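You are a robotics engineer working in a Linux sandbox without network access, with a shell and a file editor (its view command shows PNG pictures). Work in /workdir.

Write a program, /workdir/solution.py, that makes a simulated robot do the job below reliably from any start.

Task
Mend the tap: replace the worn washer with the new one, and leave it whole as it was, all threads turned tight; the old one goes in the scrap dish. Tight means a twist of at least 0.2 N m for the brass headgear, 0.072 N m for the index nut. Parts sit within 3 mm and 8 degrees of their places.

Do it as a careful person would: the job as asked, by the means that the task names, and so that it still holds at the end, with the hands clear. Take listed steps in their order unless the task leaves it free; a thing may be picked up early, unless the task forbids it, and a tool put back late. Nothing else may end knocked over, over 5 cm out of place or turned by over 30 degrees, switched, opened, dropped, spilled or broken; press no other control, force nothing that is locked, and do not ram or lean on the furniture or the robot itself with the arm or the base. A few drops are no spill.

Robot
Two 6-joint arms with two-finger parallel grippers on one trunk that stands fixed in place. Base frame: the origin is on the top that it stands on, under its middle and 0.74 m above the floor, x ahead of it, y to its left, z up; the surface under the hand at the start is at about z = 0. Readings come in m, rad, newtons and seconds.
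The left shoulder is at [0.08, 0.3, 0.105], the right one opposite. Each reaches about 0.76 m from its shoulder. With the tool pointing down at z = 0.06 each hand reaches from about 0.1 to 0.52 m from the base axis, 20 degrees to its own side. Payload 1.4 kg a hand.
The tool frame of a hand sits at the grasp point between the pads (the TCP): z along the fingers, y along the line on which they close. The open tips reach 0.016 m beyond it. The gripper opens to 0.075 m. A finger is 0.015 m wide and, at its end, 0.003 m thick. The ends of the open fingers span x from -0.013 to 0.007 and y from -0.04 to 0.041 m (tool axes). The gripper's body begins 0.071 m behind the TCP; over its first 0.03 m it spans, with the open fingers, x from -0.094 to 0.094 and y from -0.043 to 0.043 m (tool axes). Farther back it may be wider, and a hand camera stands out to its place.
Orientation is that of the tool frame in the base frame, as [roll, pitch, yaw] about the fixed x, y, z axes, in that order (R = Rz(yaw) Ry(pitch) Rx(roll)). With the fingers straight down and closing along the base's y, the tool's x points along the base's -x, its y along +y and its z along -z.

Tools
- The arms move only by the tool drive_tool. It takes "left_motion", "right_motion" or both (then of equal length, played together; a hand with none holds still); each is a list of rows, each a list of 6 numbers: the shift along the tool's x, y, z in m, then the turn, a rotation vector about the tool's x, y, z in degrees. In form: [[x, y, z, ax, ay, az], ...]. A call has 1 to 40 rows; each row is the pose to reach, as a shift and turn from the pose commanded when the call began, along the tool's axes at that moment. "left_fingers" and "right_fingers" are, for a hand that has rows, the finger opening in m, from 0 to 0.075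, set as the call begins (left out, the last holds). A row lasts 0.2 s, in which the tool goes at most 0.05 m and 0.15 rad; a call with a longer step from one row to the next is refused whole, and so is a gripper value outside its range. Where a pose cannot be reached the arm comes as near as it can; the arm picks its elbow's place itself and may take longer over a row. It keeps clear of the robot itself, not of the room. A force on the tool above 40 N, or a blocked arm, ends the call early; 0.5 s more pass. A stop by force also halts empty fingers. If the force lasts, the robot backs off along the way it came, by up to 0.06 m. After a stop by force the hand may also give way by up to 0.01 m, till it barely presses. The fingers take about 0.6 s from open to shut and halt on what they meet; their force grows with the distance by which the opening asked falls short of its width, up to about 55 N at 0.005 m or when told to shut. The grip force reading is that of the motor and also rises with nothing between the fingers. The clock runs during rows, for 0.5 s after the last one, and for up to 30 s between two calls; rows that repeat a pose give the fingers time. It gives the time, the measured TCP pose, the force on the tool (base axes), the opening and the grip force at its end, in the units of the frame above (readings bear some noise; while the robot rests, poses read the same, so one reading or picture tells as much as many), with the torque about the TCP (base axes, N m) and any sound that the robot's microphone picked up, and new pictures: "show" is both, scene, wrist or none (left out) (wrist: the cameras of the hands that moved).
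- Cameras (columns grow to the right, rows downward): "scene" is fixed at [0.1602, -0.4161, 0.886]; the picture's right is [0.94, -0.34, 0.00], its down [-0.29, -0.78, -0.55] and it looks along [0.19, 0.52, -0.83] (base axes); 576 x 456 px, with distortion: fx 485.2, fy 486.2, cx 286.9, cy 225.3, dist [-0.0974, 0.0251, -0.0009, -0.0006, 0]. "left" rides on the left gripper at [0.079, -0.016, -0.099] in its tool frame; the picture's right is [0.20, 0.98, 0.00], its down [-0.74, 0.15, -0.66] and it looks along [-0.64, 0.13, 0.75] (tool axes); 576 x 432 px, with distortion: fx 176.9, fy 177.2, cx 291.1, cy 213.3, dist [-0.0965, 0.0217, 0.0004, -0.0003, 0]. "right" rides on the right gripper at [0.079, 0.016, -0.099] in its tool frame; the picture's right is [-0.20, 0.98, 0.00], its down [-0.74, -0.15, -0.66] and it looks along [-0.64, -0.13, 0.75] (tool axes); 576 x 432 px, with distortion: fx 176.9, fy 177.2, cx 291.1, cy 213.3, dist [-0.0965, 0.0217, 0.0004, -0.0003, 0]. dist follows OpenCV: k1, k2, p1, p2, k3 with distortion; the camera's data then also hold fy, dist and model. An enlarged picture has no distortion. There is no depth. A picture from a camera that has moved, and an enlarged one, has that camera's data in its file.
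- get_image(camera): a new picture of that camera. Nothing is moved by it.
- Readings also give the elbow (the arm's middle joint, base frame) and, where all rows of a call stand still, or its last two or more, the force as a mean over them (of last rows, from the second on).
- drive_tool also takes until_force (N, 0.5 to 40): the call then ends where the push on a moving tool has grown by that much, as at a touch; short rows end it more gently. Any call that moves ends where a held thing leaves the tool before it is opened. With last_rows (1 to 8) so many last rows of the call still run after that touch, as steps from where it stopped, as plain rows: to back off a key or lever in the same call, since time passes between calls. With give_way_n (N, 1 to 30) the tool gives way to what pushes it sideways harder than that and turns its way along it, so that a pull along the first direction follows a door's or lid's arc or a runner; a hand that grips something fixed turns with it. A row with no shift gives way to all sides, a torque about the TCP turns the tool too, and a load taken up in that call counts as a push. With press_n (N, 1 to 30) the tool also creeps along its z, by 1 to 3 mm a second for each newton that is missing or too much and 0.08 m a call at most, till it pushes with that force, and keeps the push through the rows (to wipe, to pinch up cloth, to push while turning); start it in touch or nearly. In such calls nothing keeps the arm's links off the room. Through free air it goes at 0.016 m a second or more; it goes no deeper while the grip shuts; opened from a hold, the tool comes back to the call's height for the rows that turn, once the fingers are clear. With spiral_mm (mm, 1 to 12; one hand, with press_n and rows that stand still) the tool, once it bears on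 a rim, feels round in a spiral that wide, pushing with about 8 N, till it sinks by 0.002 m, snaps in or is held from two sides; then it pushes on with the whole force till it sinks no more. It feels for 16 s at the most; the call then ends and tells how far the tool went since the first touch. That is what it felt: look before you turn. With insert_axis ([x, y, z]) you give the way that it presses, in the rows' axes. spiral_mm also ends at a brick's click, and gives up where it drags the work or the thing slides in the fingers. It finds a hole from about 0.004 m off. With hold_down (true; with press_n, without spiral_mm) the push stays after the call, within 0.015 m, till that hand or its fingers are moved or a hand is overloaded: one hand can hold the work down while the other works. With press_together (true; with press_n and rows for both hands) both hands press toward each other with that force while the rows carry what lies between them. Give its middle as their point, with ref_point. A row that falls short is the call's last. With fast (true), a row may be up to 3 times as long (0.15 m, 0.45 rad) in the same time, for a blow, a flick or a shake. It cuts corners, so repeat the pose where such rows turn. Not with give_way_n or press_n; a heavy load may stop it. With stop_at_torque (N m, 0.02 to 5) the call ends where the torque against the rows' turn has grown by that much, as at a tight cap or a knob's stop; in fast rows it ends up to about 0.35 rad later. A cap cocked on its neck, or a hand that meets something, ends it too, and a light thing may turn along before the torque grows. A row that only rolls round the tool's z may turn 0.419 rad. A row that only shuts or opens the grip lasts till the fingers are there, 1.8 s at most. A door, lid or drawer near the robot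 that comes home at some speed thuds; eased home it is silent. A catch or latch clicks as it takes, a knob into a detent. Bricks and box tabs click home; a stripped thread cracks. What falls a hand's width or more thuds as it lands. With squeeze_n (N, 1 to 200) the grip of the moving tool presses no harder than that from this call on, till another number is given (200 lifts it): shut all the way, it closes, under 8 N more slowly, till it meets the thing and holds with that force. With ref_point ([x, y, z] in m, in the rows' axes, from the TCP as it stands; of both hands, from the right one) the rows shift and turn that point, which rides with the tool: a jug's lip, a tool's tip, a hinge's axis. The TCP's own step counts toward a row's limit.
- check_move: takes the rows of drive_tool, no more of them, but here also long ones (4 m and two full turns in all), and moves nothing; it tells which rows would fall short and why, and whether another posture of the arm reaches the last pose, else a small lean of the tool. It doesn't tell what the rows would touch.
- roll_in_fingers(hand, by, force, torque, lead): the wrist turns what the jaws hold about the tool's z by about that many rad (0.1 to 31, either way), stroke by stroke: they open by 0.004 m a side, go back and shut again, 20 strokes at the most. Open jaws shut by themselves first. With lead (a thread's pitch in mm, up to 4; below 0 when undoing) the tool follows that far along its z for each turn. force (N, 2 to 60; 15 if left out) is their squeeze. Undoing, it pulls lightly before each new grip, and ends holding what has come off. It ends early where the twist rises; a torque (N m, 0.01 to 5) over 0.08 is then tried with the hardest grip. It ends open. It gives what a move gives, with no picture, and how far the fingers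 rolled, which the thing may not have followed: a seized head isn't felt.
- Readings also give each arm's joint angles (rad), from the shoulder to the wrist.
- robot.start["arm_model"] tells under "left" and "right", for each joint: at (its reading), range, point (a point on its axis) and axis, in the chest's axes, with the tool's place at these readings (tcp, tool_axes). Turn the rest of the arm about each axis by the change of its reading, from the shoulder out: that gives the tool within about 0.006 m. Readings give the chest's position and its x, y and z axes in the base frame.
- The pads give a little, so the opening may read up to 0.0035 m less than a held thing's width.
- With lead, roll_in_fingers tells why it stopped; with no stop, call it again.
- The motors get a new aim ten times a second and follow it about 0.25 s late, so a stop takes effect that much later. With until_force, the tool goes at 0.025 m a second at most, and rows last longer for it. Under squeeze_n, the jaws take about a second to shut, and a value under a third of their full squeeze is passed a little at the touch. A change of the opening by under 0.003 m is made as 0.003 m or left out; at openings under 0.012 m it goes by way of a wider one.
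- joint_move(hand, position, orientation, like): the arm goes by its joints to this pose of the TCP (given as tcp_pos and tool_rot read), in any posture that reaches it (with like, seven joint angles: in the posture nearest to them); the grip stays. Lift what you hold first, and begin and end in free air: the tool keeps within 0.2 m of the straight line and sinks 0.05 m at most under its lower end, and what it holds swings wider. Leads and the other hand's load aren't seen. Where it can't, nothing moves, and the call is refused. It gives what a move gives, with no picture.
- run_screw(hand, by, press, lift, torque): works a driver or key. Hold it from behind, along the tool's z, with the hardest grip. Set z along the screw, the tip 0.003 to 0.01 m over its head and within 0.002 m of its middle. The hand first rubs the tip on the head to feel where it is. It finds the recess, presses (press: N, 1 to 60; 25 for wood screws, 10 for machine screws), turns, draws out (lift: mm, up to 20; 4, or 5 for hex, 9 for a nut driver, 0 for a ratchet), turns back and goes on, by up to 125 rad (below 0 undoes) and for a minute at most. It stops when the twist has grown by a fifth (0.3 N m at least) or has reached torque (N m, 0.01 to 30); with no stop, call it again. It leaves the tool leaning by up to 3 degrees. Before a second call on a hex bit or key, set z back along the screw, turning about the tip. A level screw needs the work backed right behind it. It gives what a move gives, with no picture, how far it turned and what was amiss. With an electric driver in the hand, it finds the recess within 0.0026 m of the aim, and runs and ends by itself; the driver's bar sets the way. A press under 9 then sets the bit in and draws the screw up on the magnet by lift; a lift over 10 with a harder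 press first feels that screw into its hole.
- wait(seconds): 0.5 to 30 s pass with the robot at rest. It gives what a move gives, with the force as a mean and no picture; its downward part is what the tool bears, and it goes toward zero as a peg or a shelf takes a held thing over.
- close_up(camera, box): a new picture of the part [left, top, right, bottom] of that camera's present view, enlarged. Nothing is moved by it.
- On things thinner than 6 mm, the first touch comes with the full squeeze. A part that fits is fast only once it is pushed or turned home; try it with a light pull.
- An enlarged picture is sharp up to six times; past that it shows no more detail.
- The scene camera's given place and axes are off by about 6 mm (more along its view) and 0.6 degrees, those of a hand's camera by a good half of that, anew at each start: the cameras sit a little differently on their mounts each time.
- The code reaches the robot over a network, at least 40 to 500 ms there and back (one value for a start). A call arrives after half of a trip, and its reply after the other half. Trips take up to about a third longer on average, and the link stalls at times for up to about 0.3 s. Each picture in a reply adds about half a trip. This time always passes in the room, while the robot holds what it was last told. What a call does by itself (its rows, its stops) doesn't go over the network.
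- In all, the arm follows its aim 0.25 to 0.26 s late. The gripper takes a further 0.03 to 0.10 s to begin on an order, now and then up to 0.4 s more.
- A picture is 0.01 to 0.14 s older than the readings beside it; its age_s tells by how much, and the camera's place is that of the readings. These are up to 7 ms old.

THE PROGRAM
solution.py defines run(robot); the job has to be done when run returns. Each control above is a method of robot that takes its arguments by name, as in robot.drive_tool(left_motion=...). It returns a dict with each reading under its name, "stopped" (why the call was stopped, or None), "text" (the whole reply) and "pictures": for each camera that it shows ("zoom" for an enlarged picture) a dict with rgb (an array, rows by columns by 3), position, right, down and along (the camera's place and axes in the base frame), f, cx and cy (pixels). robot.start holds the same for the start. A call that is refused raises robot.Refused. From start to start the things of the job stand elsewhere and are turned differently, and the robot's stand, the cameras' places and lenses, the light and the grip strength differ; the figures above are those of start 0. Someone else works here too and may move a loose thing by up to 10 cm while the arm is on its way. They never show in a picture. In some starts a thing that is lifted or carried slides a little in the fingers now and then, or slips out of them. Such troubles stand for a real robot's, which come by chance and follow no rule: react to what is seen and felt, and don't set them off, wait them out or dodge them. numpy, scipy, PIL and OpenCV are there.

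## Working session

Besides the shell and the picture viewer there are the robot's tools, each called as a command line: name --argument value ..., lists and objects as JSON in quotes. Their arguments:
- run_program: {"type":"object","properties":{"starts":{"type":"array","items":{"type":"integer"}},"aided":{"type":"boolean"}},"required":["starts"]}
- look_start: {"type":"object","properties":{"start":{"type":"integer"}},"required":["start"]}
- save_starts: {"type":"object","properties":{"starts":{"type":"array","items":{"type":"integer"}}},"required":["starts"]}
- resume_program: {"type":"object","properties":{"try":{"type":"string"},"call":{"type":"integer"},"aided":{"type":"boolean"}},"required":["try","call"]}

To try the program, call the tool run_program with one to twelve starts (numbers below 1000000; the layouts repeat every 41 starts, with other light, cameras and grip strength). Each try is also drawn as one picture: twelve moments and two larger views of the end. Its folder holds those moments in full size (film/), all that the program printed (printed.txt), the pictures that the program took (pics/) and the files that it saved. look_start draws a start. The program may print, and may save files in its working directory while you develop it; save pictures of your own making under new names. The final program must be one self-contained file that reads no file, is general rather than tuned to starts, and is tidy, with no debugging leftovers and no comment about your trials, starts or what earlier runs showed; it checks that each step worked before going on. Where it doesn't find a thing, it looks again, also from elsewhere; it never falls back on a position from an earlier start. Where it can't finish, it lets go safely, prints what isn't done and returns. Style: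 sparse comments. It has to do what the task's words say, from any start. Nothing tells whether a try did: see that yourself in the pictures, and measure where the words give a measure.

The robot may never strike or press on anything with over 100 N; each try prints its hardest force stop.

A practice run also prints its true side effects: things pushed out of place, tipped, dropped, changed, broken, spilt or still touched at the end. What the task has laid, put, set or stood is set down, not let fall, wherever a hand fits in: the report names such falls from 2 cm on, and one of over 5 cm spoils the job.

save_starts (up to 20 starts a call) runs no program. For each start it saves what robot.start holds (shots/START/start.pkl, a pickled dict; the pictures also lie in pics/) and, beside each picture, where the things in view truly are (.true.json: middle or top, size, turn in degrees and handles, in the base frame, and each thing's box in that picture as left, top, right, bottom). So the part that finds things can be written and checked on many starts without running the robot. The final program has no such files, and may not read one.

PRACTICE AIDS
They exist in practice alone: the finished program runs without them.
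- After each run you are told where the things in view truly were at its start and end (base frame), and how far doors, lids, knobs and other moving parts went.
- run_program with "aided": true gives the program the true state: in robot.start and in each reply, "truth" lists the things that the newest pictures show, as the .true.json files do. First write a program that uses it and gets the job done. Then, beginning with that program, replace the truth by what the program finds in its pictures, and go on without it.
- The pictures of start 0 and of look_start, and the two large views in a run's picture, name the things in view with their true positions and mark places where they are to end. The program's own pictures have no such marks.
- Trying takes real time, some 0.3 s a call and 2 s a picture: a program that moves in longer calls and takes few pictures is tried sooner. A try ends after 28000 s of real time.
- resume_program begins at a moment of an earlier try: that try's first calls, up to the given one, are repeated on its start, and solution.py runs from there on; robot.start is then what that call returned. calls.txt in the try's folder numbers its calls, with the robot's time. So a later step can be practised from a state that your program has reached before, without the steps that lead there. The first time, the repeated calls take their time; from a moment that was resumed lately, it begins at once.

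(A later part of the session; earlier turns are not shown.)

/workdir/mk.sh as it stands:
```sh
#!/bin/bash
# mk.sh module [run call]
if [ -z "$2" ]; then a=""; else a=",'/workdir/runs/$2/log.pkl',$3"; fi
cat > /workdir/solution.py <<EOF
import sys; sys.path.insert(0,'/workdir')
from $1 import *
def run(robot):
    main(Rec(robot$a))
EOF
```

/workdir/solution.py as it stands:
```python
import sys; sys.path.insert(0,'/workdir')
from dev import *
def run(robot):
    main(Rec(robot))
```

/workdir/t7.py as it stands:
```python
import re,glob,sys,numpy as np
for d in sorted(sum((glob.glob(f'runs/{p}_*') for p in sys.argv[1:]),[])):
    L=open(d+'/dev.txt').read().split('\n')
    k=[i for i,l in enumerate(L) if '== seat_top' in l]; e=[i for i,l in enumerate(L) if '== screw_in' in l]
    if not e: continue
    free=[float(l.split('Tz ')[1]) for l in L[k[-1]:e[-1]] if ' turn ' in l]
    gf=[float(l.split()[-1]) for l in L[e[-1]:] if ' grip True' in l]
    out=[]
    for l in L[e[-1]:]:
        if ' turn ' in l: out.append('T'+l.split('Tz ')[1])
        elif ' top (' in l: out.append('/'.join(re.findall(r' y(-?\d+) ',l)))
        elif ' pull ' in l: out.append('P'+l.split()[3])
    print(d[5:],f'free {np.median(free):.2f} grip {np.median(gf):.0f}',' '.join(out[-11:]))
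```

```bash
cd /workdir; python t7.py 034 038 039 041 2>&1 | cut -c1-230
```

```text
034_start44 free 0.07 grip 56 T0.10 59/60/62 T0.05 -9/-8/-7 T0.26 -59/-59/-73 T0.29 -63/-63/-96 T0.47 P26 -65/-90/-122
034_start47 free 0.09 grip 56 T0.07 62/63/65 T0.09 -6/-5/-4 T0.36 -61/-61/-71 T0.38 -64/-64/-84 T0.44 P27 -66/-91/-110
034_start48 free 0.09 grip 55 T0.11 65/66/67 T0.11 -3/-3/-1 T0.23 -58/-57/-69 T0.41 -62/-63/-98 T0.53 P27 -65/-90/-125
034_start49 free 0.09 grip 52 T0.11 66/67/69 T0.09 -2/-1/1 T0.30 -58/-58/-64 T0.30 -60/-60/-77 T0.47 P27 -63/-88/-103
034_start50 free 0.09 grip 56 T0.08 62/63/65 T0.10 -6/-5/-4 T0.25 -59/-58/-72 T0.37 -63/-63/-99 T0.48 P27 -65/-91/-125
034_start51 free 0.07 grip 60 T0.09 59/60/62 T0.08 -9/-8/-6 T0.30 -59/-59/-65 T0.48 -64/-64/-87 T0.44 P26 -65/-89/-110
034_start52 free 0.06 grip 55 T0.08 60/61/63 T0.07 -8/-8/-6 T0.31 -59/-59/-64 T0.48 -62/-63/-83 T0.45 P26 -65/-90/-108
034_start53 free 0.08 grip 58 T0.11 48/49/49 T0.08 -21/-20/-20 T0.48 -62/-61/-85 T0.48 -63/-63/-87 T0.44 P24 -65/-87/-110
034_start54 free 0.10 grip 55 T0.37 -58/-58/-74 T0.28 P32 -60/-91/-105 -60/-91/-105 T0.26 -60/-91/-105 T0.41 P26 -62/-115/-127
034_start55 free 0.08 grip 57 T0.09 59/60/62 T0.08 -10/-9/-7 T0.20 -60/-60/-65 T0.46 -64/-64/-84 T0.49 P26 -66/-90/-108
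034_start56 free 0.09 grip 58 T0.10 54/55/57 T0.12 -14/-13/-11 T0.15 -62/-61/-70 T0.40 -65/-65/-85 T0.47 P24 -67/-90/-108
034_start57 free 0.08 grip 54 T0.08 59/60/61 T0.08 -9/-8/-8 T0.33 -61/-61/-72 T0.41 -63/-64/-85 T0.49 P27 -65/-91/-111
039_start83 free 0.06 grip 59 T0.08 61/63/64 T0.10 -8/-7/-5 T0.35 -60/-59/-72 T0.31 -61/-61/-83 T0.45 P29 -64/-90/-109
039_start85 free 0.08 grip 56 T0.09 61/61/63 T0.09 -8/-7/-6 T0.19 -59/-58/-69 T0.30 -62/-63/-92 T0.40 P27 -65/-90/-119
039_start94 free 0.06 grip 58 T0.06 63/64/66 T0.08 -6/-5/-3 T0.27 -60/-60/-66 T0.49 -64/-64/-87 T0.43 P24 -66/-88/-110
039_start95 free 0.10 grip 55 T0.11 63/64/66 T0.10 -6/-5/-3 T0.23 -60/-59/-70 T0.35 -63/-63/-95 T0.47 P27 -66/-91/-123
041_start20 free 0.08 grip 50 T0.05 65/66/68 T0.09 -3/-2/-1 T0.22 -57/-57/-68 T0.29 -60/-60/-87 T0.43 P29 -63/-89/-116
041_start22 free 0.09 grip 58 T0.08 63/64/66 T0.07 -5/-4/-2 T0.22 -58/-58/-70 T0.44 -61/-62/-92 T0.41 P29 -65/-91/-120
041_start26 free 0.07 grip 53 T0.10 59/61/63 T0.10 -9/-8/-5 T0.28 -60/-60/-64 T0.16 -62/-62/-75 T0.42 P26 -65/-88/-100
```

```bash
cd /workdir; ls runs/040_start20; tail -75 runs/040_start20/calls.txt | cut -c1-200; cat runs/040_start20/printed.txt
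```

```text
calls.txt
film
film.png
pics
printed.txt
solution.py
243 552.5 s close_up
244 553.0 s close_up
245 555.1 s drive_tool
246 559.0 s drive_tool
247 560.9 s drive_tool
248 564.8 s drive_tool
249 565.2 s close_up
250 567.5 s drive_tool
251 571.1 s drive_tool
252 573.0 s drive_tool
253 576.8 s drive_tool
254 577.2 s close_up
255 579.4 s drive_tool
256 583.0 s drive_tool
257 584.9 s drive_tool
258 588.8 s drive_tool
259 589.1 s close_up
260 591.2 s drive_tool
261 595.0 s drive_tool
262 596.9 s drive_tool
263 600.7 s drive_tool
264 601.1 s close_up
265 603.4 s drive_tool
266 605.6 s drive_tool
267 606.0 s get_image
268 608.6 s drive_tool
269 610.0 s drive_tool
270 611.5 s drive_tool
271 612.9 s drive_tool
272 614.4 s drive_tool
273 615.9 s drive_tool
274 617.7 s drive_tool
275 620.5 s drive_tool
276 622.4 s drive_tool
277 624.5 s drive_tool
278 626.8 s drive_tool
279 627.1 s get_image
280 627.6 s close_up
281 630.7 s drive_tool
282 631.0 s get_image
283 633.7 s drive_tool
284 635.1 s drive_tool
285 636.6 s drive_tool
286 638.1 s drive_tool
287 639.6 s drive_tool
288 641.0 s drive_tool
289 642.5 s drive_tool
290 642.8 s close_up
291 644.9 s drive_tool
292 648.6 s drive_tool
293 650.4 s drive_tool
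294 654.3 s drive_tool
295 654.6 s close_up
296 656.8 s drive_tool
297 659.0 s drive_tool
298 659.5 s get_image
299 662.1 s drive_tool
300 663.6 s drive_tool
301 665.0 s drive_tool
302 666.5 s drive_tool
303 667.9 s drive_tool
304 669.4 s drive_tool
305 670.8 s drive_tool
306 672.2 s drive_tool
307 674.1 s drive_tool
308 677.0 s drive_tool
309 678.9 s drive_tool
310 680.9 s drive_tool
311 683.0 s drive_tool
312 683.3 s get_image
313 683.8 s close_up
314 685.8 s drive_tool
315 687.8 s drive_tool
316 691.7 s drive_tool
317 696.2 s drive_tool
```

```bash
cd /workdir; cat > scen.txt <<'EOF'
[["remove_washer",0.07]]
[["remove_washer",0.16]]
[["fit_washer",0.05]]
[["fit_washer",0.2]]
[["remove_washer",0.11],["fit_washer",0.13]]
[["close_tap",0.05]]
EOF
./mk.sh dev7; cat solution.py
```

```text
import sys; sys.path.insert(0,'/workdir')
from dev7 import *
def run(robot):
    main(Rec(robot))
```

run_program --starts '[101,102,103,104,105,106]' --aided true

```text
start 101: the program ran to its end; ended at 428 s after 232 calls; force stops 0; side effects: none; picture: runs/042_start101/film.png
truly, at the start (base frame, m): new washer middle [0.362, -0.121, 0.029], turned -72.0 degrees; chrome shroud middle [0.325, 0.1, 0.086], turned -90.0 degrees; cross handle middle [0.325, 0.1, 0.121], turned -90.0 degrees; marker ring middle [0.325, 0.1, 0.129], turned -90.0 degrees; index nut middle [0.325, 0.1, 0.139], turned -90.0 degrees; tap scrap top [0.325, 0.275, 0.013], turned -90.0 degrees; red shorts middle [0.362, -0.295, 0.033], its own corners (two of the hem, then the upper outer ends) [[0.313, -0.284, 0.001], [0.319, -0.402, 0.001], [0.428, -0.414, 0.004], [0.454, -0.266, 0.003]], the middle of its top edge [0.383, -0.371, 0.001], 18% lying open; scrap dish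 middle [0.325, 0.275, 0.02], turned -90.0 degrees; spare tap body middle [0.308, 0.1, 0.039], turned -90.0 degrees; tap mending board middle [0.295, 0.1, 0.005], turned -90.0 degrees; teal t-shirt middle [0.369, 0.525, 0.035], its own corners (two of the hem, then the upper outer ends) [[0.288, 0.53, 0.002], [0.364, 0.548, 0.001], [0.385, 0.427, 0.001], [0.308, 0.598, 0.003]], the middle of its top edge [0.461, 0.472, 0.002], 17% lying open; tap leaflet middle [0.61, 0.109, 0.133], turned -91.0 degrees; tea towel middle [0.672, -0.261, 0.191], its own corners [[0.806, -0.251, 0.088], [0.561, -0.25, 0.066], [0.543, -0.273, 0.082], [0.784, -0.266, 0.065]], 10% lying open; tea towel middle [0.734, -0.259, -0.104], its own corners [[0.878, -0.248, -0.205], [0.611, -0.246, -0.229], [0.592, -0.265, -0.205], [0.863, -0.268, -0.225]], 10% lying open
truly, at the end (base frame, m): new washer middle [0.325, 0.1, 0.065], turned -56.0 degrees; fibre seal middle [0.325, 0.1, 0.069], turned -90.0 degrees; brass headgear middle [0.325, 0.1, 0.105], turned -52.0 degrees; chrome shroud middle [0.324, 0.1, 0.092], turned -53.0 degrees; cross handle middle [0.325, 0.1, 0.126], turned -51.0 degrees; marker ring middle [0.325, 0.1, 0.135], turned -51.0 degrees; index nut middle [0.325, 0.1, 0.144], turned -49.0 degrees; worn washer middle [0.327, 0.275, 0.033], turned -58.0 degrees; tap scrap top [0.325, 0.275, 0.013], turned -90.0 degrees; spare tap body middle [0.308, 0.1, 0.039], turned -90.0 degrees; tap mending board middle [0.295, 0.1, 0.005], turned -90.0 degrees; red shorts middle [0.362, -0.295, 0.033], its own corners (two of the hem, then the upper outer ends) [[0.313, -0.284, 0.001], [0.319, -0.402, 0.001], [0.428, -0.414, 0.004], [0.454, -0.266, 0.003]], the middle of its top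 edge [0.383, -0.371, 0.001], 18% lying open; scrap dish middle [0.325, 0.275, 0.02], turned -90.0 degrees; tap leaflet middle [0.61, 0.109, 0.133], turned -91.0 degrees; tea towel middle [0.672, -0.261, 0.191], its own corners [[0.806, -0.251, 0.088], [0.561, -0.25, 0.066], [0.543, -0.273, 0.082], [0.784, -0.266, 0.065]], 10% lying open
plan [['close_tap', 0.05]]
LOST top of the tap at call 188
Stopped, as the test is over. Not done: screw the top back in; tighten both threads

start 102: the program ran to its end; ended at 542 s after 285 calls; force stops 0; side effects: none; picture: runs/042_start102/film.png
truly, at the start (base frame, m): new washer middle [0.306, 0.062, 0.029], turned 178.0 degrees; brass headgear middle [0.325, 0.2, 0.1], turned -90.0 degrees; chrome shroud middle [0.325, 0.2, 0.086], turned -90.0 degrees; cross handle middle [0.325, 0.2, 0.121], turned -90.0 degrees; marker ring middle [0.325, 0.2, 0.129], turned -90.0 degrees; index nut middle [0.325, 0.2, 0.139], turned -90.0 degrees; tap scrap top [0.325, 0.375, 0.013], turned -90.0 degrees; red shorts middle [0.362, -0.195, 0.033], its own corners (two of the hem, then the upper outer ends) [[0.313, -0.184, 0.001], [0.319, -0.302, 0.001], [0.428, -0.314, 0.004], [0.454, -0.166, 0.003]], the middle of its top edge [0.383, -0.271, 0.001], 18% lying open; scrap dish middle [0.325, 0.375, 0.02], turned -90.0 degrees; spare tap body middle [0.308, 0.2, 0.039], turned -90.0 degrees; tap mending board middle [0.295, 0.2, 0.005], turned -90.0 degrees; tap leaflet middle [0.6, 0.228, 0.133], turned -86.0 degrees; tea towel middle [0.672, -0.161, 0.191], its own corners [[0.806, -0.15, 0.088], [0.561, -0.15, 0.066], [0.543, -0.172, 0.082], [0.783, -0.166, 0.065]], 10% lying open; teal t-shirt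 middle [0.369, 0.625, 0.035], its own corners (two of the hem, then the upper outer ends) [[0.288, 0.63, 0.002], [0.364, 0.648, 0.001], [0.385, 0.527, 0.001], [0.308, 0.698, 0.003]], the middle of its top edge [0.461, 0.572, 0.002], 17% lying open; tea towel middle [0.734, -0.159, -0.104], its own corners [[0.877, -0.149, -0.205], [0.611, -0.146, -0.229], [0.592, -0.165, -0.205], [0.863, -0.168, -0.225]], 10% lying open
truly, at the end (base frame, m): new washer middle [0.325, 0.2, 0.065], turned -157.0 degrees; fibre seal middle [0.325, 0.2, 0.069], turned -90.0 degrees; brass headgear middle [0.382, 0.263, 0.039], turned 130.0 degrees; chrome shroud middle [0.378, 0.262, 0.043], turned -142.0 degrees; cross handle middle [0.401, 0.268, 0.03], turned 128.0 degrees; marker ring middle [0.408, 0.269, 0.026], turned 128.0 degrees; index nut middle [0.416, 0.271, 0.021], turned 127.0 degrees; worn washer middle [0.348, 0.383, 0.02], turned 88.0 degrees; tap scrap top [0.327, 0.382, 0.013], turned -87.0 degrees; spare tap body middle [0.308, 0.2, 0.039], turned -90.0 degrees; tap mending board middle [0.295, 0.2, 0.005], turned -90.0 degrees; scrap dish middle [0.327, 0.382, 0.02], turned -87.0 degrees; tap leaflet middle [0.6, 0.228, 0.133], turned -86.0 degrees; red shorts middle [0.362, -0.195, 0.033], its own corners (two of the hem, then the upper outer ends) [[0.313, -0.184, 0.001], [0.319, -0.302, 0.001], [0.428, -0.314, 0.004], [0.454, -0.166, 0.003]], the middle of its top edge [0.383, -0.271, 0.001], 18% lying open; teal t-shirt middle [0.369, 0.625, 0.035], its own corners (two of the hem, then the upper outer ends) [[0.288, 0.63, 0.002], [0.364, 0.648, 0.001], [0.385, 0.527, 0.001], [0.308, 0.698, 0.003]], the middle of its top edge [0.461, 0.572, 0.002], 17%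 lying open; tea towel middle [0.672, -0.161, 0.191], its own corners [[0.806, -0.15, 0.088], [0.561, -0.15, 0.066], [0.543, -0.172, 0.082], [0.783, -0.166, 0.065]], 10% lying open
plan [['remove_washer', 0.11], ['fit_washer', 0.13]]
LOST worn washer at call 102
LOST new washer at call 170
LOST top of the tap at call 235
Stopped, as the top of the tap is not seen under the fingers. Not done: screw the top back in; tighten both threads

start 103: the program ran to its end; ended at 525 s after 265 calls; force stops 0; side effects: none; picture: runs/042_start103/film.png
truly, at the start (base frame, m): new washer middle [0.299, 0.02, 0.029], turned 32.0 degrees; brass headgear middle [0.375, 0.2, 0.1], turned -90.0 degrees; chrome shroud middle [0.375, 0.2, 0.086], turned -90.0 degrees; cross handle middle [0.375, 0.2, 0.121], turned -90.0 degrees; marker ring middle [0.375, 0.2, 0.129], turned -90.0 degrees; index nut middle [0.375, 0.2, 0.139], turned -90.0 degrees; tap scrap top [0.375, 0.375, 0.013], turned -90.0 degrees; red shorts middle [0.412, -0.195, 0.033], its own corners (two of the hem, then the upper outer ends) [[0.363, -0.184, 0.001], [0.369, -0.302, 0.001], [0.478, -0.314, 0.004], [0.504, -0.166, 0.003]], the middle of its top edge [0.433, -0.271, 0.001], 18% lying open; spare tap body middle [0.358, 0.2, 0.039], turned -90.0 degrees; scrap dish middle [0.375, 0.375, 0.02], turned -90.0 degrees; tap mending board middle [0.345, 0.2, 0.005], turned -90.0 degrees; tap leaflet middle [0.645, 0.179, 0.133], turned -88.0 degrees; teal t-shirt middle [0.419, 0.625, 0.035], its own corners (two of the hem, then the upper outer ends) [[0.338, 0.63, 0.002], [0.414, 0.648, 0.001], [0.435, 0.527, 0.001], [0.358, 0.698, 0.003]], the middle of its top edge [0.511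, 0.572, 0.002], 17% lying open; tea towel middle [0.722, -0.161, 0.191], its own corners [[0.856, -0.15, 0.088], [0.611, -0.15, 0.066], [0.593, -0.172, 0.082], [0.833, -0.166, 0.065]], 10% lying open
truly, at the end (base frame, m): new washer middle [0.375, 0.2, 0.065], turned 62.0 degrees; fibre seal middle [0.375, 0.2, 0.069], turned -90.0 degrees; brass headgear middle [0.375, 0.2, 0.105], turned -51.0 degrees; chrome shroud middle [0.374, 0.199, 0.092], turned -51.0 degrees; cross handle middle [0.375, 0.2, 0.126], turned -50.0 degrees; marker ring middle [0.375, 0.2, 0.135], turned -50.0 degrees; index nut middle [0.375, 0.2, 0.144], turned -48.0 degrees; worn washer middle [0.374, 0.374, 0.033], turned -58.0 degrees; tap scrap top [0.375, 0.375, 0.013], turned -90.0 degrees; spare tap body middle [0.358, 0.2, 0.039], turned -90.0 degrees; tap mending board middle [0.345, 0.2, 0.005], turned -90.0 degrees; scrap dish middle [0.375, 0.375, 0.02], turned -90.0 degrees; red shorts middle [0.412, -0.195, 0.033], its own corners (two of the hem, then the upper outer ends) [[0.363, -0.184, 0.001], [0.369, -0.302, 0.001], [0.478, -0.314, 0.004], [0.504, -0.166, 0.003]], the middle of its top edge [0.433, -0.271, 0.001], 18% lying open; tap leaflet middle [0.645, 0.179, 0.133], turned -88.0 degrees; tea towel middle [0.722, -0.161, 0.191], its own corners [[0.856, -0.15, 0.088], [0.611, -0.15, 0.066], [0.593, -0.172, 0.082], [0.833, -0.166, 0.065]], 10% lying open
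plan [['fit_washer', 0.05]]
LOST new washer at call 154
LOST top of the tap at call 214
Stopped, as the test is over. Not done: screw the top back in; tighten both threads

start 104: the program ran to its end; ended at 405 s after 220 calls; force stops 0; side effects: none; picture: runs/042_start104/film.png
truly, at the start (base frame, m): new washer middle [0.415, 0.017, 0.029], turned -9.0 degrees; chrome shroud middle [0.325, 0.1, 0.086], turned -90.0 degrees; cross handle middle [0.325, 0.1, 0.121], turned -90.0 degrees; marker ring middle [0.325, 0.1, 0.129], turned -90.0 degrees; index nut middle [0.325, 0.1, 0.139], turned -90.0 degrees; tap scrap top [0.325, 0.275, 0.013], turned -90.0 degrees; red shorts middle [0.362, -0.295, 0.033], its own corners (two of the hem, then the upper outer ends) [[0.313, -0.284, 0.001], [0.319, -0.402, 0.001], [0.428, -0.414, 0.004], [0.454, -0.266, 0.003]], the middle of its top edge [0.383, -0.371, 0.001], 18% lying open; scrap dish middle [0.325, 0.275, 0.02], turned -90.0 degrees; spare tap body middle [0.308, 0.1, 0.039], turned -90.0 degrees; tap mending board middle [0.295, 0.1, 0.005], turned -90.0 degrees; teal t-shirt middle [0.369, 0.525, 0.035], its own corners (two of the hem, then the upper outer ends) [[0.288, 0.53, 0.002], [0.364, 0.548, 0.001], [0.385, 0.427, 0.001], [0.308, 0.598, 0.003]], the middle of its top edge [0.461, 0.472, 0.002], 17% lying open; tea towel middle [0.674, -0.258, 0.191], its own corners [[0.811, -0.25, 0.087], [0.563, -0.246, 0.065], [0.54, -0.271, 0.082], [0.787, -0.264, 0.064]], 10% lying open; tap leaflet middle [0.603, 0.06, 0.133], turned -94.0 degrees; tea towel middle [0.736, -0.257, -0.104], its own corners [[0.882, -0.247, -0.207], [0.611, -0.242, -0.229], [0.592, -0.264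, -0.205], [0.867, -0.266, -0.225]], 9% lying open
truly, at the end (base frame, m): new washer middle [0.325, 0.1, 0.065], turned -87.0 degrees; fibre seal middle [0.325, 0.1, 0.069], turned -90.0 degrees; brass headgear middle [0.325, 0.1, 0.105], turned -51.0 degrees; chrome shroud middle [0.325, 0.1, 0.092], turned -51.0 degrees; cross handle middle [0.325, 0.1, 0.126], turned -50.0 degrees; marker ring middle [0.325, 0.1, 0.135], turned -50.0 degrees; index nut middle [0.325, 0.1, 0.144], turned -47.0 degrees; worn washer middle [0.325, 0.275, 0.033], turned -58.0 degrees; tap scrap top [0.325, 0.275, 0.013], turned -90.0 degrees; spare tap body middle [0.308, 0.1, 0.039], turned -90.0 degrees; tap mending board middle [0.295, 0.1, 0.005], turned -90.0 degrees; red shorts middle [0.362, -0.295, 0.033], its own corners (two of the hem, then the upper outer ends) [[0.313, -0.284, 0.001], [0.319, -0.402, 0.001], [0.428, -0.414, 0.004], [0.454, -0.266, 0.003]], the middle of its top edge [0.383, -0.371, 0.001], 18% lying open; scrap dish middle [0.325, 0.275, 0.02], turned -90.0 degrees; tap leaflet middle [0.603, 0.06, 0.133], turned -94.0 degrees; tea towel middle [0.674, -0.258, 0.191], its own corners [[0.811, -0.25, 0.087], [0.563, -0.246, 0.065], [0.54, -0.271, 0.082], [0.787, -0.264, 0.064]], 10% lying open
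plan [['fit_washer', 0.2]]
LOST new washer at call 143
Stopped, as the test is over. Not done: screw the top back in; tighten both threads

start 105: the program ran to its end; ended at 466 s after 238 calls; force stops 0; side effects: none; picture: runs/042_start105/film.png
truly, at the start (base frame, m): new washer middle [0.299, -0.129, 0.029], turned -52.0 degrees; brass headgear middle [0.375, 0.1, 0.1], turned -90.0 degrees; chrome shroud middle [0.375, 0.1, 0.086], turned -90.0 degrees; cross handle middle [0.375, 0.1, 0.121], turned -90.0 degrees; marker ring middle [0.375, 0.1, 0.129], turned -90.0 degrees; index nut middle [0.375, 0.1, 0.139], turned -90.0 degrees; tap scrap top [0.375, 0.275, 0.013], turned -90.0 degrees; red shorts middle [0.411, -0.294, 0.033], its own corners (two of the hem, then the upper outer ends) [[0.363, -0.284, 0.001], [0.369, -0.402, 0.001], [0.478, -0.414, 0.005], [0.504, -0.266, 0.003]], the middle of its top edge [0.433, -0.371, 0.001], 18% lying open; scrap dish middle [0.375, 0.275, 0.02], turned -90.0 degrees; spare tap body middle [0.358, 0.1, 0.039], turned -90.0 degrees; tap mending board middle [0.345, 0.1, 0.005], turned -90.0 degrees; teal t-shirt middle [0.419, 0.525, 0.035], its own corners (two of the hem, then the upper outer ends) [[0.338, 0.53, 0.002], [0.414, 0.548, 0.001], [0.435, 0.427, 0.001], [0.358, 0.598, 0.003]], the middle of its top edge [0.511, 0.472, 0.002], 17% lying open; tap leaflet middle [0.671, 0.154, 0.133], turned -84.0 degrees; tea towel middle [0.725, -0.259, 0.191], its own corners [[0.86, -0.25, 0.087], [0.612, -0.247, 0.067], [0.592, -0.272, 0.08], [0.839, -0.264, 0.064]], 10% lying open
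truly, at the end (base frame, m): new washer middle [0.374, 0.1, 0.065], turned -28.0 degrees; fibre seal middle [0.375, 0.1, 0.069], turned -90.0 degrees; brass headgear middle [0.375, 0.1, 0.105], turned -54.0 degrees; chrome shroud middle [0.375, 0.101, 0.092], turned -54.0 degrees; cross handle middle [0.375, 0.1, 0.126], turned -52.0 degrees; marker ring middle [0.375, 0.1, 0.135], turned -52.0 degrees; index nut middle [0.375, 0.1, 0.144], turned -50.0 degrees; worn washer middle [0.372, 0.276, 0.033], turned -62.0 degrees; tap scrap top [0.375, 0.275, 0.013], turned -90.0 degrees; spare tap body middle [0.358, 0.1, 0.039], turned -90.0 degrees; tap mending board middle [0.345, 0.1, 0.005], turned -90.0 degrees; red shorts middle [0.411, -0.295, 0.033], its own corners (two of the hem, then the upper outer ends) [[0.363, -0.284, 0.001], [0.369, -0.402, 0.001], [0.478, -0.414, 0.004], [0.504, -0.266, 0.003]], the middle of its top edge [0.433, -0.371, 0.001], 18% lying open; scrap dish middle [0.375, 0.275, 0.02], turned -90.0 degrees; tap leaflet middle [0.671, 0.154, 0.133], turned -84.0 degrees; tea towel middle [0.725, -0.259, 0.191], its own corners [[0.86, -0.25, 0.087], [0.612, -0.247, 0.067], [0.592, -0.272, 0.08], [0.839, -0.264, 0.064]], 10% lying open
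plan [['remove_washer', 0.07]]
LOST worn washer at call 115
Stopped, as the test is over. Not done: screw the top back in; tighten both threads

start 106: the program ran to its end; ended at 429 s after 239 calls; force stops 0; side effects: none; picture: runs/042_start106/film.png
truly, at the start (base frame, m): new washer middle [0.405, -0.132, 0.029], turned 13.0 degrees; brass headgear middle [0.375, 0.1, 0.1], turned -90.0 degrees; chrome shroud middle [0.375, 0.1, 0.086], turned -90.0 degrees; cross handle middle [0.375, 0.1, 0.121], turned -90.0 degrees; marker ring middle [0.375, 0.1, 0.129], turned -90.0 degrees; index nut middle [0.375, 0.1, 0.139], turned -90.0 degrees; tap scrap top [0.375, 0.275, 0.013], turned -90.0 degrees; red shorts middle [0.411, -0.293, 0.033], its own corners (two of the hem, then the upper outer ends) [[0.363, -0.284, 0.001], [0.369, -0.402, 0.001], [0.478, -0.414, 0.005], [0.504, -0.266, 0.003]], the middle of its top edge [0.433, -0.371, 0.001], 18% lying open; scrap dish middle [0.375, 0.275, 0.02], turned -90.0 degrees; spare tap body middle [0.358, 0.1, 0.039], turned -90.0 degrees; tap mending board middle [0.345, 0.1, 0.005], turned -90.0 degrees; teal t-shirt middle [0.419, 0.525, 0.035], its own corners (two of the hem, then the upper outer ends) [[0.338, 0.53, 0.002], [0.414, 0.548, 0.001], [0.435, 0.427, 0.001], [0.358, 0.598, 0.003]], the middle of its top edge [0.511, 0.472, 0.002], 17% lying open; tea towel middle [0.722, -0.261, 0.191], its own corners [[0.856, -0.25, 0.088], [0.611, -0.25, 0.066], [0.593, -0.272, 0.082], [0.833, -0.266, 0.065]], 10% lying open; tap leaflet middle [0.668, 0.068, 0.133], turned -92.0 degrees; tea towel middle [0.784, -0.259, -0.104], its own corners [[0.927, -0.249, -0.205], [0.661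, -0.246, -0.229], [0.642, -0.265, -0.205], [0.913, -0.268, -0.225]], 10% lying open
truly, at the end (base frame, m): new washer middle [0.375, 0.1, 0.065], turned 31.0 degrees; fibre seal middle [0.375, 0.1, 0.069], turned -90.0 degrees; brass headgear middle [0.375, 0.1, 0.105], turned -53.0 degrees; chrome shroud middle [0.375, 0.1, 0.092], turned -53.0 degrees; cross handle middle [0.375, 0.1, 0.126], turned -51.0 degrees; marker ring middle [0.375, 0.1, 0.135], turned -51.0 degrees; index nut middle [0.375, 0.1, 0.144], turned -49.0 degrees; worn washer middle [0.372, 0.275, 0.033], turned -17.0 degrees; tap scrap top [0.375, 0.275, 0.013], turned -90.0 degrees; spare tap body middle [0.358, 0.1, 0.039], turned -90.0 degrees; tap mending board middle [0.345, 0.1, 0.005], turned -90.0 degrees; red shorts middle [0.411, -0.294, 0.033], its own corners (two of the hem, then the upper outer ends) [[0.363, -0.284, 0.001], [0.369, -0.402, 0.001], [0.478, -0.414, 0.004], [0.504, -0.266, 0.003]], the middle of its top edge [0.433, -0.371, 0.001], 18% lying open; scrap dish middle [0.375, 0.275, 0.02], turned -90.0 degrees; tap leaflet middle [0.668, 0.068, 0.133], turned -92.0 degrees; tea towel middle [0.722, -0.261, 0.191], its own corners [[0.856, -0.25, 0.088], [0.611, -0.25, 0.066], [0.593, -0.272, 0.082], [0.833, -0.266, 0.065]], 10% lying open
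plan [['remove_washer', 0.16]]
LOST worn washer at call 104
Stopped, as the test is over. Not done: screw the top back in; tighten both threads
```

```bash
cd /workdir; awk '$1>=205' runs/042_start102/dev.txt | cut -c1-250
```

```text
205 sink 0.064 True p [-1.   0.2 62.2] yaw -20 tilt 12.0 side 0.0 gap 6.6 Tz -0.02
207 sink 0.0445 True p [-0.1 -0.2 45. ] yaw -20 tilt 14.3 side 0.0 gap 6.6 Tz 0.00
208 == seat_washer None t 403
210 stem new washer 0.08499999999999999 True [26.7  0.   0.3 -0.1 -0. ]
210 stem new washer 0.10099999999999999 False [ 0.   0.   3.  -1.  -4.3]
210 seated new washer True new [ 0  0 65] y-157 t0
210 == washer_seated True t 0
213 look p [ 41.9  54.  164.6] yaw -7 tilt 15.3 side -0.1 gap 19.6 Tz 0.02
216 look p [ 50.7  46.2 164.5] yaw -43 tilt 15.0 side -0.0 gap 19.6 Tz 0.01
217 confirm top of the tap [89.8 45.2 26.7] up [-10. -99.   7.] 0.114 headgear [86  4 29] y-12 t84
217 spot top of the tap [89.8 45.2 26.7] up [-10. -99.   7.] 0.114 headgear [86  4 29] y-12 t84
219 == stand_back None t 423
219 stance [ 81.3 -35.   32.3] -75.19735419657157
219 == stand_back None t 423
223 look p [ 84.1 -37.7  40.6] yaw -96 tilt -14.0 side 2.5 gap 33.6 Tz 0.01
224 confirm top of the tap [90.1 45.5 26.7] up [-10. -99.   7.] 0.119 headgear [86  4 29] y-12 t84
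232 reach [ 81.8 -33.1  26.5] p [ 81.9 -33.3  27. ] yaw -95 tilt -15.2 side 0.3 gap 33.6 Tz 0.01
233 grip True p [ 81.9 -33.5  27.2] yaw -95 tilt -15.2 side 0.3 gap 19.2 Tz 0.02 13.5
234   ## stopped in row 6 (left hand): the held thing left the tool; the commanded pose is now the measured one
235 !! LOST top of the tap p [ 84.8 -34.2  53.4] yaw -96 tilt -5.5 side 1.4 gap 0.0 Tz 0.01
236 == top_seated False t 450
237 == stand_back None t 452
239 look p [ 49.4 -33.9 164.4] yaw -23 tilt 14.7 side 0.2 gap 33.9 Tz 0.01
242 look p [ 49.2  38.7 164.5] yaw -44 tilt 15.0 side -0.1 gap 33.9 Tz 0.01
243 confirm top of the tap [89.6 39.8 26.7] up [-10. -99.   7.] 0.103 headgear [86 -1 29] y-12 t84
243 spot top of the tap [89.6 39.8 26.7] up [-10. -99.   7.] 0.103 headgear [86 -1 29] y-12 t84
243 == stand_back None t 0
243 stance [ 81.2 -40.3  32.3] -74.39438826408669
243 == stand_back None t 0
247 look p [ 84.1 -41.8  39.5] yaw -95 tilt -13.9 side 2.5 gap 33.9 Tz 0.00
248 confirm top of the tap [87.8 40.2 26.7] up [  -7. -100.    7.] 0.119 headgear [86 -1 29] y-12 t84
253 reach [ 79.5 -38.4  26.5] p [ 78.9 -38.8  26.5] yaw -96 tilt -15.4 side -0.2 gap 33.9 Tz -0.02
254 grip True p [ 79.  -38.8  26.5] yaw -96 tilt -15.4 side -0.2 gap 19.2 Tz 0.03 13.7
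259 grip True p [86.6 32.2 85. ] yaw -85 tilt 22.6 side 0.3 gap 18.9 Tz 0.04 49.9
262 look p [ -1.8   1.3 105.4] yaw -20 tilt 23.8 side 0.5 gap 18.9 Tz -0.01
266 == watch None t 507
267 gauge False p [ 0.4 -0.  95.7] yaw -20 tilt 22.3 side 0.3 gap 18.9 Tz 0.03 point [29.6  0.  86.9] lean 22.9 headgear [-28  10 149] y32 t43
269 gauge False p [  0.3  -0.4 104.9] yaw -20 tilt 24.4 side 0.3 gap 18.9 Tz 0.01 point [29.6  0.  86.9] lean 22.9 headgear [-30  11 157] y31 t41
271 gauge False p [  0.1  -0.7 107.4] yaw -20 tilt 24.9 side 0.3 gap 18.9 Tz -0.02 point [29.6  0.  86.9] lean 22.9 headgear [-30  11 159] y31 t41
273 gauge False p [  0.1  -0.9 104.4] yaw -20 tilt 24.3 side 0.4 gap 18.9 Tz 0.03 point [29.6  0.  86.9] lean 22.9 headgear [-30  10 157] y31 t41
281 set down [42. 55. 23.] p [41.9 54.1 95.9] yaw -7 tilt 21.9 side 0.0 gap 39.9 Tz -0.02
285 == stand_back None t 542
285 END headgear [57 63 39] y130 t117 | handle [76 68 30] y128 t117 | nut [91 71 21] y127 t117 | new [ 0  0 65] y-157 t0 | worn [ 23 183  20] y88 t100 | seal [ 0  0 69] y-90 t0 | dish [  2 182  20] y-87 t0
```

```bash
cd /workdir; awk '$1>=195 && $1<=245' runs/042_start103/dev.txt | cut -c1-250
```

```text
196 look p [ 43.5  51.8 167.7] yaw -7 tilt 15.2 side -0.3 gap 19.5 Tz -0.04
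197 spot top of the tap [40.7 56.1 23. ] up [  0.   0. 100.] 0.055 headgear [41 56 64] y-15 t0
198 top (array([40.1, 57. , 23. ]), 76) [18. 14.] headgear [41 56 64] y-15 t0 | handle [41 56 85] y-14 t0 | nut [ 41  56 103] y-12 t0
198 stance [40.7 56.1 99.8] 26.99101646519001
202 look p [ 42.6  55.3 118.6] yaw 21 tilt 18.0 side -1.3 gap 33.7 Tz 0.03
203 confirm top of the tap [40.9 56.5 23. ] up [  0.   0. 100.] 0.186 headgear [41 56 64] y-15 t0
211 reach [40.9 56.5 99.8] p [40.8 57.  99.3] yaw 21 tilt 14.8 side 0.3 gap 33.7 Tz -0.02
212 grip True p [40.8 57.1 99.3] yaw 21 tilt 14.8 side 0.3 gap 18.5 Tz 0.04 57.4
213   ## stopped in row 7 (left hand): the held thing left the tool; the commanded pose is now the measured one
214 !! LOST top of the tap p [44.8 56.1 42.3] yaw 21 tilt 17.6 side -1.1 gap 0.0 Tz -0.02
215 == top_seated False t 442
218 look p [ 44.   57.  166.2] yaw -6 tilt 14.9 side 0.1 gap 34.0 Tz 0.04
219 spot top of the tap [41.3 56.  23. ] up [  0.   0. 100.] 0.066 headgear [42 56 64] y-13 t0
220 top (array([42.1, 57. , 23. ]), 76) [19. 15.] headgear [42 56 64] y-13 t0 | handle [42 56 85] y-12 t0 | nut [ 42  56 103] y-10 t0
220 stance [41.3 56.  99.8] 27.002415145635467
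224 look p [ 41.1  58.3 116.6] yaw 21 tilt 17.7 side -1.3 gap 34.0 Tz 0.00
225 confirm top of the tap [42.2 56.2 23. ] up [  0.   0. 100.] 0.19 headgear [42 56 64] y-13 t0
230 reach [42.2 56.2 99.8] p [ 41.6  56.4 100.4] yaw 21 tilt 15.5 side -0.2 gap 34.0 Tz 0.00
231 grip True p [ 41.6  56.4 100.4] yaw 21 tilt 15.5 side -0.2 gap 18.8 Tz 0.04 58.2
232 == fetch None t 470
235 look p [-0.6  5.4 98.7] yaw -17 tilt 15.2 side 0.2 gap 18.8 Tz 0.00
236 gauge True p [-0.4  5.3 95.9] yaw -17 tilt 15.2 side 0.2 gap 18.8 Tz 0.00 point [20.8 -0.  93.5] lean 15.5 headgear [  0   5 139] y-51 t1
238 look p [ 0.9  0.5 91.5] yaw -17 tilt 17.6 side -0.2 gap 18.8 Tz 0.04
```

```bash
cd /workdir; awk '$1>=85 && $1<=205' runs/042_start102/dev.txt | cut -c1-230
```

```text
87 set down [42. 55. 23.] p [ 42.9  54.8 100.5] yaw -7 tilt 14.8 side -0.2 gap 39.5 Tz -0.01
87 == park_top None t 211
89 confirm top of the tap [42.  55.3 23. ] up [  0.   0. 100.] 0.191 headgear [42 55 64] y-18 t0
89 == top_parked True t 0
92 look p [ 1.2 -0.5 96.2] yaw -20 tilt 19.4 side 0.1 gap 21.7 Tz -0.01
94 reach [ 0.   0.  75.5] p [-0.1  0.  75.9] yaw -20 tilt 15.0 side 0.1 gap 21.7 Tz 0.03
95 grip True p [ 0. -0. 76.] yaw -20 tilt 15.0 side 0.1 gap 6.6 Tz -0.01 36.1
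97 gauge True [37.] p [ 0.5 -0.2 85.7] yaw -20 tilt 15.0 side -0.0 gap 6.6 Tz 0.04 point [ 7.9  0.  45.8] lean 14.3 worn [  0  -1 106] y-90 t0
97 == draw_worn None t 0
99 !! DROP worn washer p [  0.7  26.1 120.3] yaw -15 tilt 15.0 side 0.1 gap 6.6 Tz 0.00
101 !! DROPPED p [  0.1  26.3 120.1] yaw -15 tilt 14.9 side 0.1 gap 0.0 Tz -0.02 worn [ 13 106  16] y44 t100
102 !! LOST worn washer p [ -0.   26.4 120. ] yaw -15 tilt 14.9 side 0.1 gap 0.0 Tz -0.05
104 look p [  0.4  24.9 150.5] yaw -15 tilt 14.9 side 0.1 gap 25.9 Tz -0.03
104 == worn_scrapped False t 0
105 stem worn washer 0.08499999999999999 False [ 0.2  0.  -1.5  0.5  2.1]
105 seated worn washer False worn [ 13 106  16] y44 t100
108 look p [ -0.7  26.5 166.4] yaw -14 tilt 14.9 side 0.0 gap 25.9 Tz -0.03
111 look p [  0.8 117.5 167.5] yaw -29 tilt 15.5 side -0.1 gap 25.9 Tz -0.01
112 confirm worn washer [ -1.  118.   19.3] up [ 76. -63. -17.] 0.18 worn [ 13 106  16] y44 t100
112 spot worn washer [ -1.  118.   19.3] up [ 76. -63. -17.] 0.18 worn [ 13 106  16] y44 t100
114 == stand_back None t 253
114 stance [22.1 98.7 14.2] -41.0049729928599
118 look p [31.2 97.7 32. ] yaw -40 tilt 18.8 side 3.0 gap 25.9 Tz 0.03
119 confirm worn washer [ -0.2 118.9  19.3] up [ 76. -63. -17.] 0.161 worn [ 13 106  16] y44 t100
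125 reach [23.6 98.9 10.4] p [23.9 99.  11. ] yaw -40 tilt 15.2 side -0.1 gap 25.9 Tz -0.02
126 grip True p [24.1 98.6 11.2] yaw -40 tilt 15.2 side -0.0 gap 7.0 Tz 0.00 28.2
126 take_lying p [ -0.1 119.   19.3] yaw -40 tilt 15.2 side -0.0 gap 7.0 Tz 0.00
126 == fetch None t 272
129 look p [  0.1  97.3 119.3] yaw 2 tilt 14.9 side 0.5 gap 7.0 Tz 0.01
129 stance [  2.  180.9  13. ] -14.999999999999998
132 look p [  2.6 181.   53.3] yaw 3 tilt 19.6 side -0.2 gap 7.0 Tz -0.01
135 set down [  1.9 180.3  22.8] p [ 33.7 182.   19. ] yaw 3 tilt 20.0 side -0.0 gap 25.9 Tz 0.03
135 == scrap_worn None t 288
137 look p [ 34.1 181.1 130.7] yaw 3 tilt 19.8 side -0.2 gap 25.9 Tz -0.03
142 look p [  7.7 181.1 162.8] yaw 52 tilt 14.8 side -0.3 gap 25.9 Tz 0.00
143 confirm worn washer [  4.8 183.2  21. ] up [ 96.  10. -24.] 0.231 worn [ 23 183  20] y88 t100
143 spot worn washer [  4.8 183.2  21. ] up [ 96.  10. -24.] 0.231 worn [ 23 183  20] y88 t100
143 == worn_scrapped True t 0
143 == stand_back None t 0
145 look p [ -2.1 -98.2 165.1] yaw -38 tilt 14.9 side 0.6 gap 25.9 Tz 0.05
146 spot new washer [ -18.  -137.5    9. ] up [  0.   0. 100.] 0.171 new [ -19 -138   29] y178 t0
146 stance [ -18.  -137.5   39.5] 0.0
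146 == stand_back None t 0
150 look p [ -14.2 -138.9   56.1] yaw -44 tilt 18.2 side 0.2 gap 25.9 Tz 0.03
151 confirm new washer [ -18. -138.    9.] up [  0.   0. 100.] 0.313 new [ -19 -138   29] y178 t0
163 reach [ -18.  -138.    39.5] p [ -19.4 -136.6   39.5] yaw -44 tilt 14.6 side 0.3 gap 25.9 Tz -0.04
164 grip True p [ -19.1 -136.5   39.6] yaw -44 tilt 14.6 side 0.3 gap 6.6 Tz 0.00 39.1
165 == fetch None t 334
167 !! DROP new washer p [ -10.6 -108.2  121.9] yaw -40 tilt 16.4 side 0.1 gap 6.6 Tz 0.01
168   ## heard: thud
169 !! DROPPED p [ -12.2 -107.5  121.2] yaw -40 tilt 16.0 side -0.1 gap 0.0 Tz -0.02 new [ -13 -109   29] y-178 t0
170 !! LOST new washer p [ -12.4 -107.4  121.1] yaw -40 tilt 16.0 side -0.1 gap 0.0 Tz -0.03
171 == washer_seated False t 343
172 == stand_back None t 345
174 look p [ -14.  -107.7  165.6] yaw -39 tilt 15.1 side -0.2 gap 25.9 Tz -0.02
175 spot new washer [ -11.8 -108.6    9. ] up [  0.   0. 100.] 0.135 new [ -13 -109   29] y-178 t0
175 stance [ -11.8 -108.6   39.5] 0.0
175 == stand_back None t 0
179 look p [  -7.5 -109.9   59. ] yaw -39 tilt 18.4 side 0.1 gap 25.9 Tz -0.01
180 confirm new washer [ -11.8 -109.2    9. ] up [  0.   0. 100.] 0.341 new [ -13 -109   29] y-178 t0
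186 reach [ -11.8 -109.2   39.5] p [ -11.9 -109.4   39. ] yaw -40 tilt 14.6 side 0.2 gap 25.9 Tz 0.01
187 grip True p [ -11.7 -109.1   39. ] yaw -40 tilt 14.6 side 0.1 gap 6.6 Tz 0.01 39.2
188 == fetch None t 368
193 == watch None t 381
195 look p [ 1.5  0.2 90. ] yaw -20 tilt 15.2 side -0.2 gap 6.6 Tz 0.03
196 gauge True [36.] p [ 0.5  0.6 90.7] yaw -20 tilt 15.2 side -0.2 gap 6.6 Tz 0.03 point [ 8.4 -0.  44.1] lean 13.7 new [  0   0 111] y-157 t1
198 look p [ 0.1 -0.6 78.8] yaw -20 tilt 15.5 side -0.1 gap 6.6 Tz 0.04
203 gauge True [35.] p [ 1.  -0.3 77.4] yaw -20 tilt 15.3 side -0.0 gap 6.6 Tz 0.03 point [ 8.6 -0.  44. ] lean 14.6 new [ 1  0 97] y-157 t1
204 sink 0.07 True p [ 0.   0.1 70. ] yaw -20 tilt 13.7 side -0.0 gap 6.6 Tz -0.01
205 sink 0.064 True p [-1.   0.2 62.2] yaw -20 tilt 12.0 side 0.0 gap 6.6 Tz -0.02
```

View /workdir/runs/042_start102/film.png

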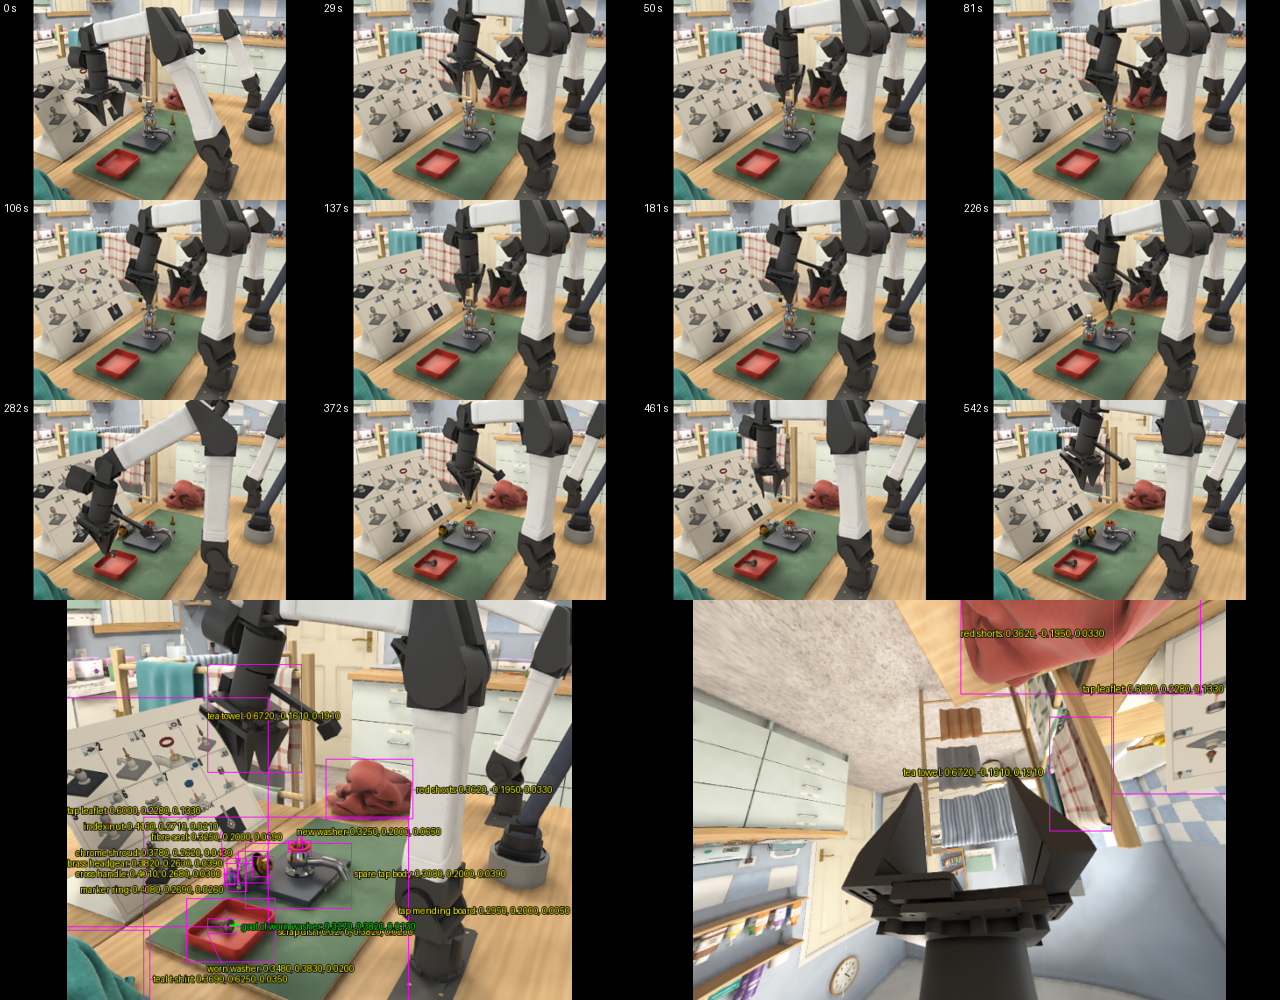

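```bash
cd /workdir; python - <<'EOF'
import glob,re,os
n=0
for d in sorted(glob.glob('runs/*')):
    f=d+'/dev.txt'
    if not os.path.exists(f): continue
    L=open(f).read().split('\n')
    first=L[0].split(' ')[0] if L else ''
    last=[l for l in L if l][-1].split(' ')[0] if any(L) else ''
    n+=1
    for i,l in enumerate(L):
        if 'left the tool' in l or ('LOST' in l and not any('left the tool' in x for x in L[max(0,i-2):i])):
            drop=any('DROP' in x for x in L[max(0,i-4):i+1])
            if not drop:
                print(d[5:],f'[{first}..{last}]',l[:50],'||',L[i+1][:120] if i+1<len(L) else '')
print(n)
EOF
ls runs | wc -l
```

```text
027_start5 [288..392] 308   ## stopped in row 7 (left hand): the held th || 309 turn p [  0.2  -7.  120.7] yaw -32 tilt 15.7 side -1.9 gap 38.9 Tz 0.02
028_start17 [6..198] 193   ## stopped in row 7 (left hand): the held th || 196 TROUBLE the top slipped out of the fingers
035_start54 [287..361] 326   ## stopped in row 10 (left hand): the held t || 327 turn p [ -2.4  -7.5 121.3] yaw -46 tilt 16.1 side -2.2 gap 38.9 Tz 0.03
035_start54 [287..361] 339   ## stopped in row 9 (left hand): the held th || 340 turn p [ -2.8  -8.  121.6] yaw -49 tilt 16.1 side -2.5 gap 38.4 Tz 0.05
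036_start42 [87..330] 87 !! LOST top of the tap p [17.2 20.2 96.3] yaw - || 88 == top_parked False t 206
036_start42 [87..330] 114   ## stopped in row 12 (left hand): the held t || 115 !! LOST top of the tap p [62.5 98.4 96.5] yaw 116 tilt -15.9 side -4.9 gap 0.0 Tz -0.01
039_start85 [6..304] 181   ## stopped in row 7 (left hand): the held th || 182 !! LOST top of the tap p [45.9 56.1 41.2] yaw 12 tilt 17.7 side -1.0 gap 0.0 Tz -0.01
042_start102 [6..285] 234   ## stopped in row 6 (left hand): the held th || 235 !! LOST top of the tap p [ 84.8 -34.2  53.4] yaw -96 tilt -5.5 side 1.4 gap 0.0 Tz 0.01
042_start103 [6..265] 213   ## stopped in row 7 (left hand): the held th || 214 !! LOST top of the tap p [44.8 56.1 42.3] yaw 21 tilt 17.6 side -1.1 gap 0.0 Tz -0.02
65
103
```

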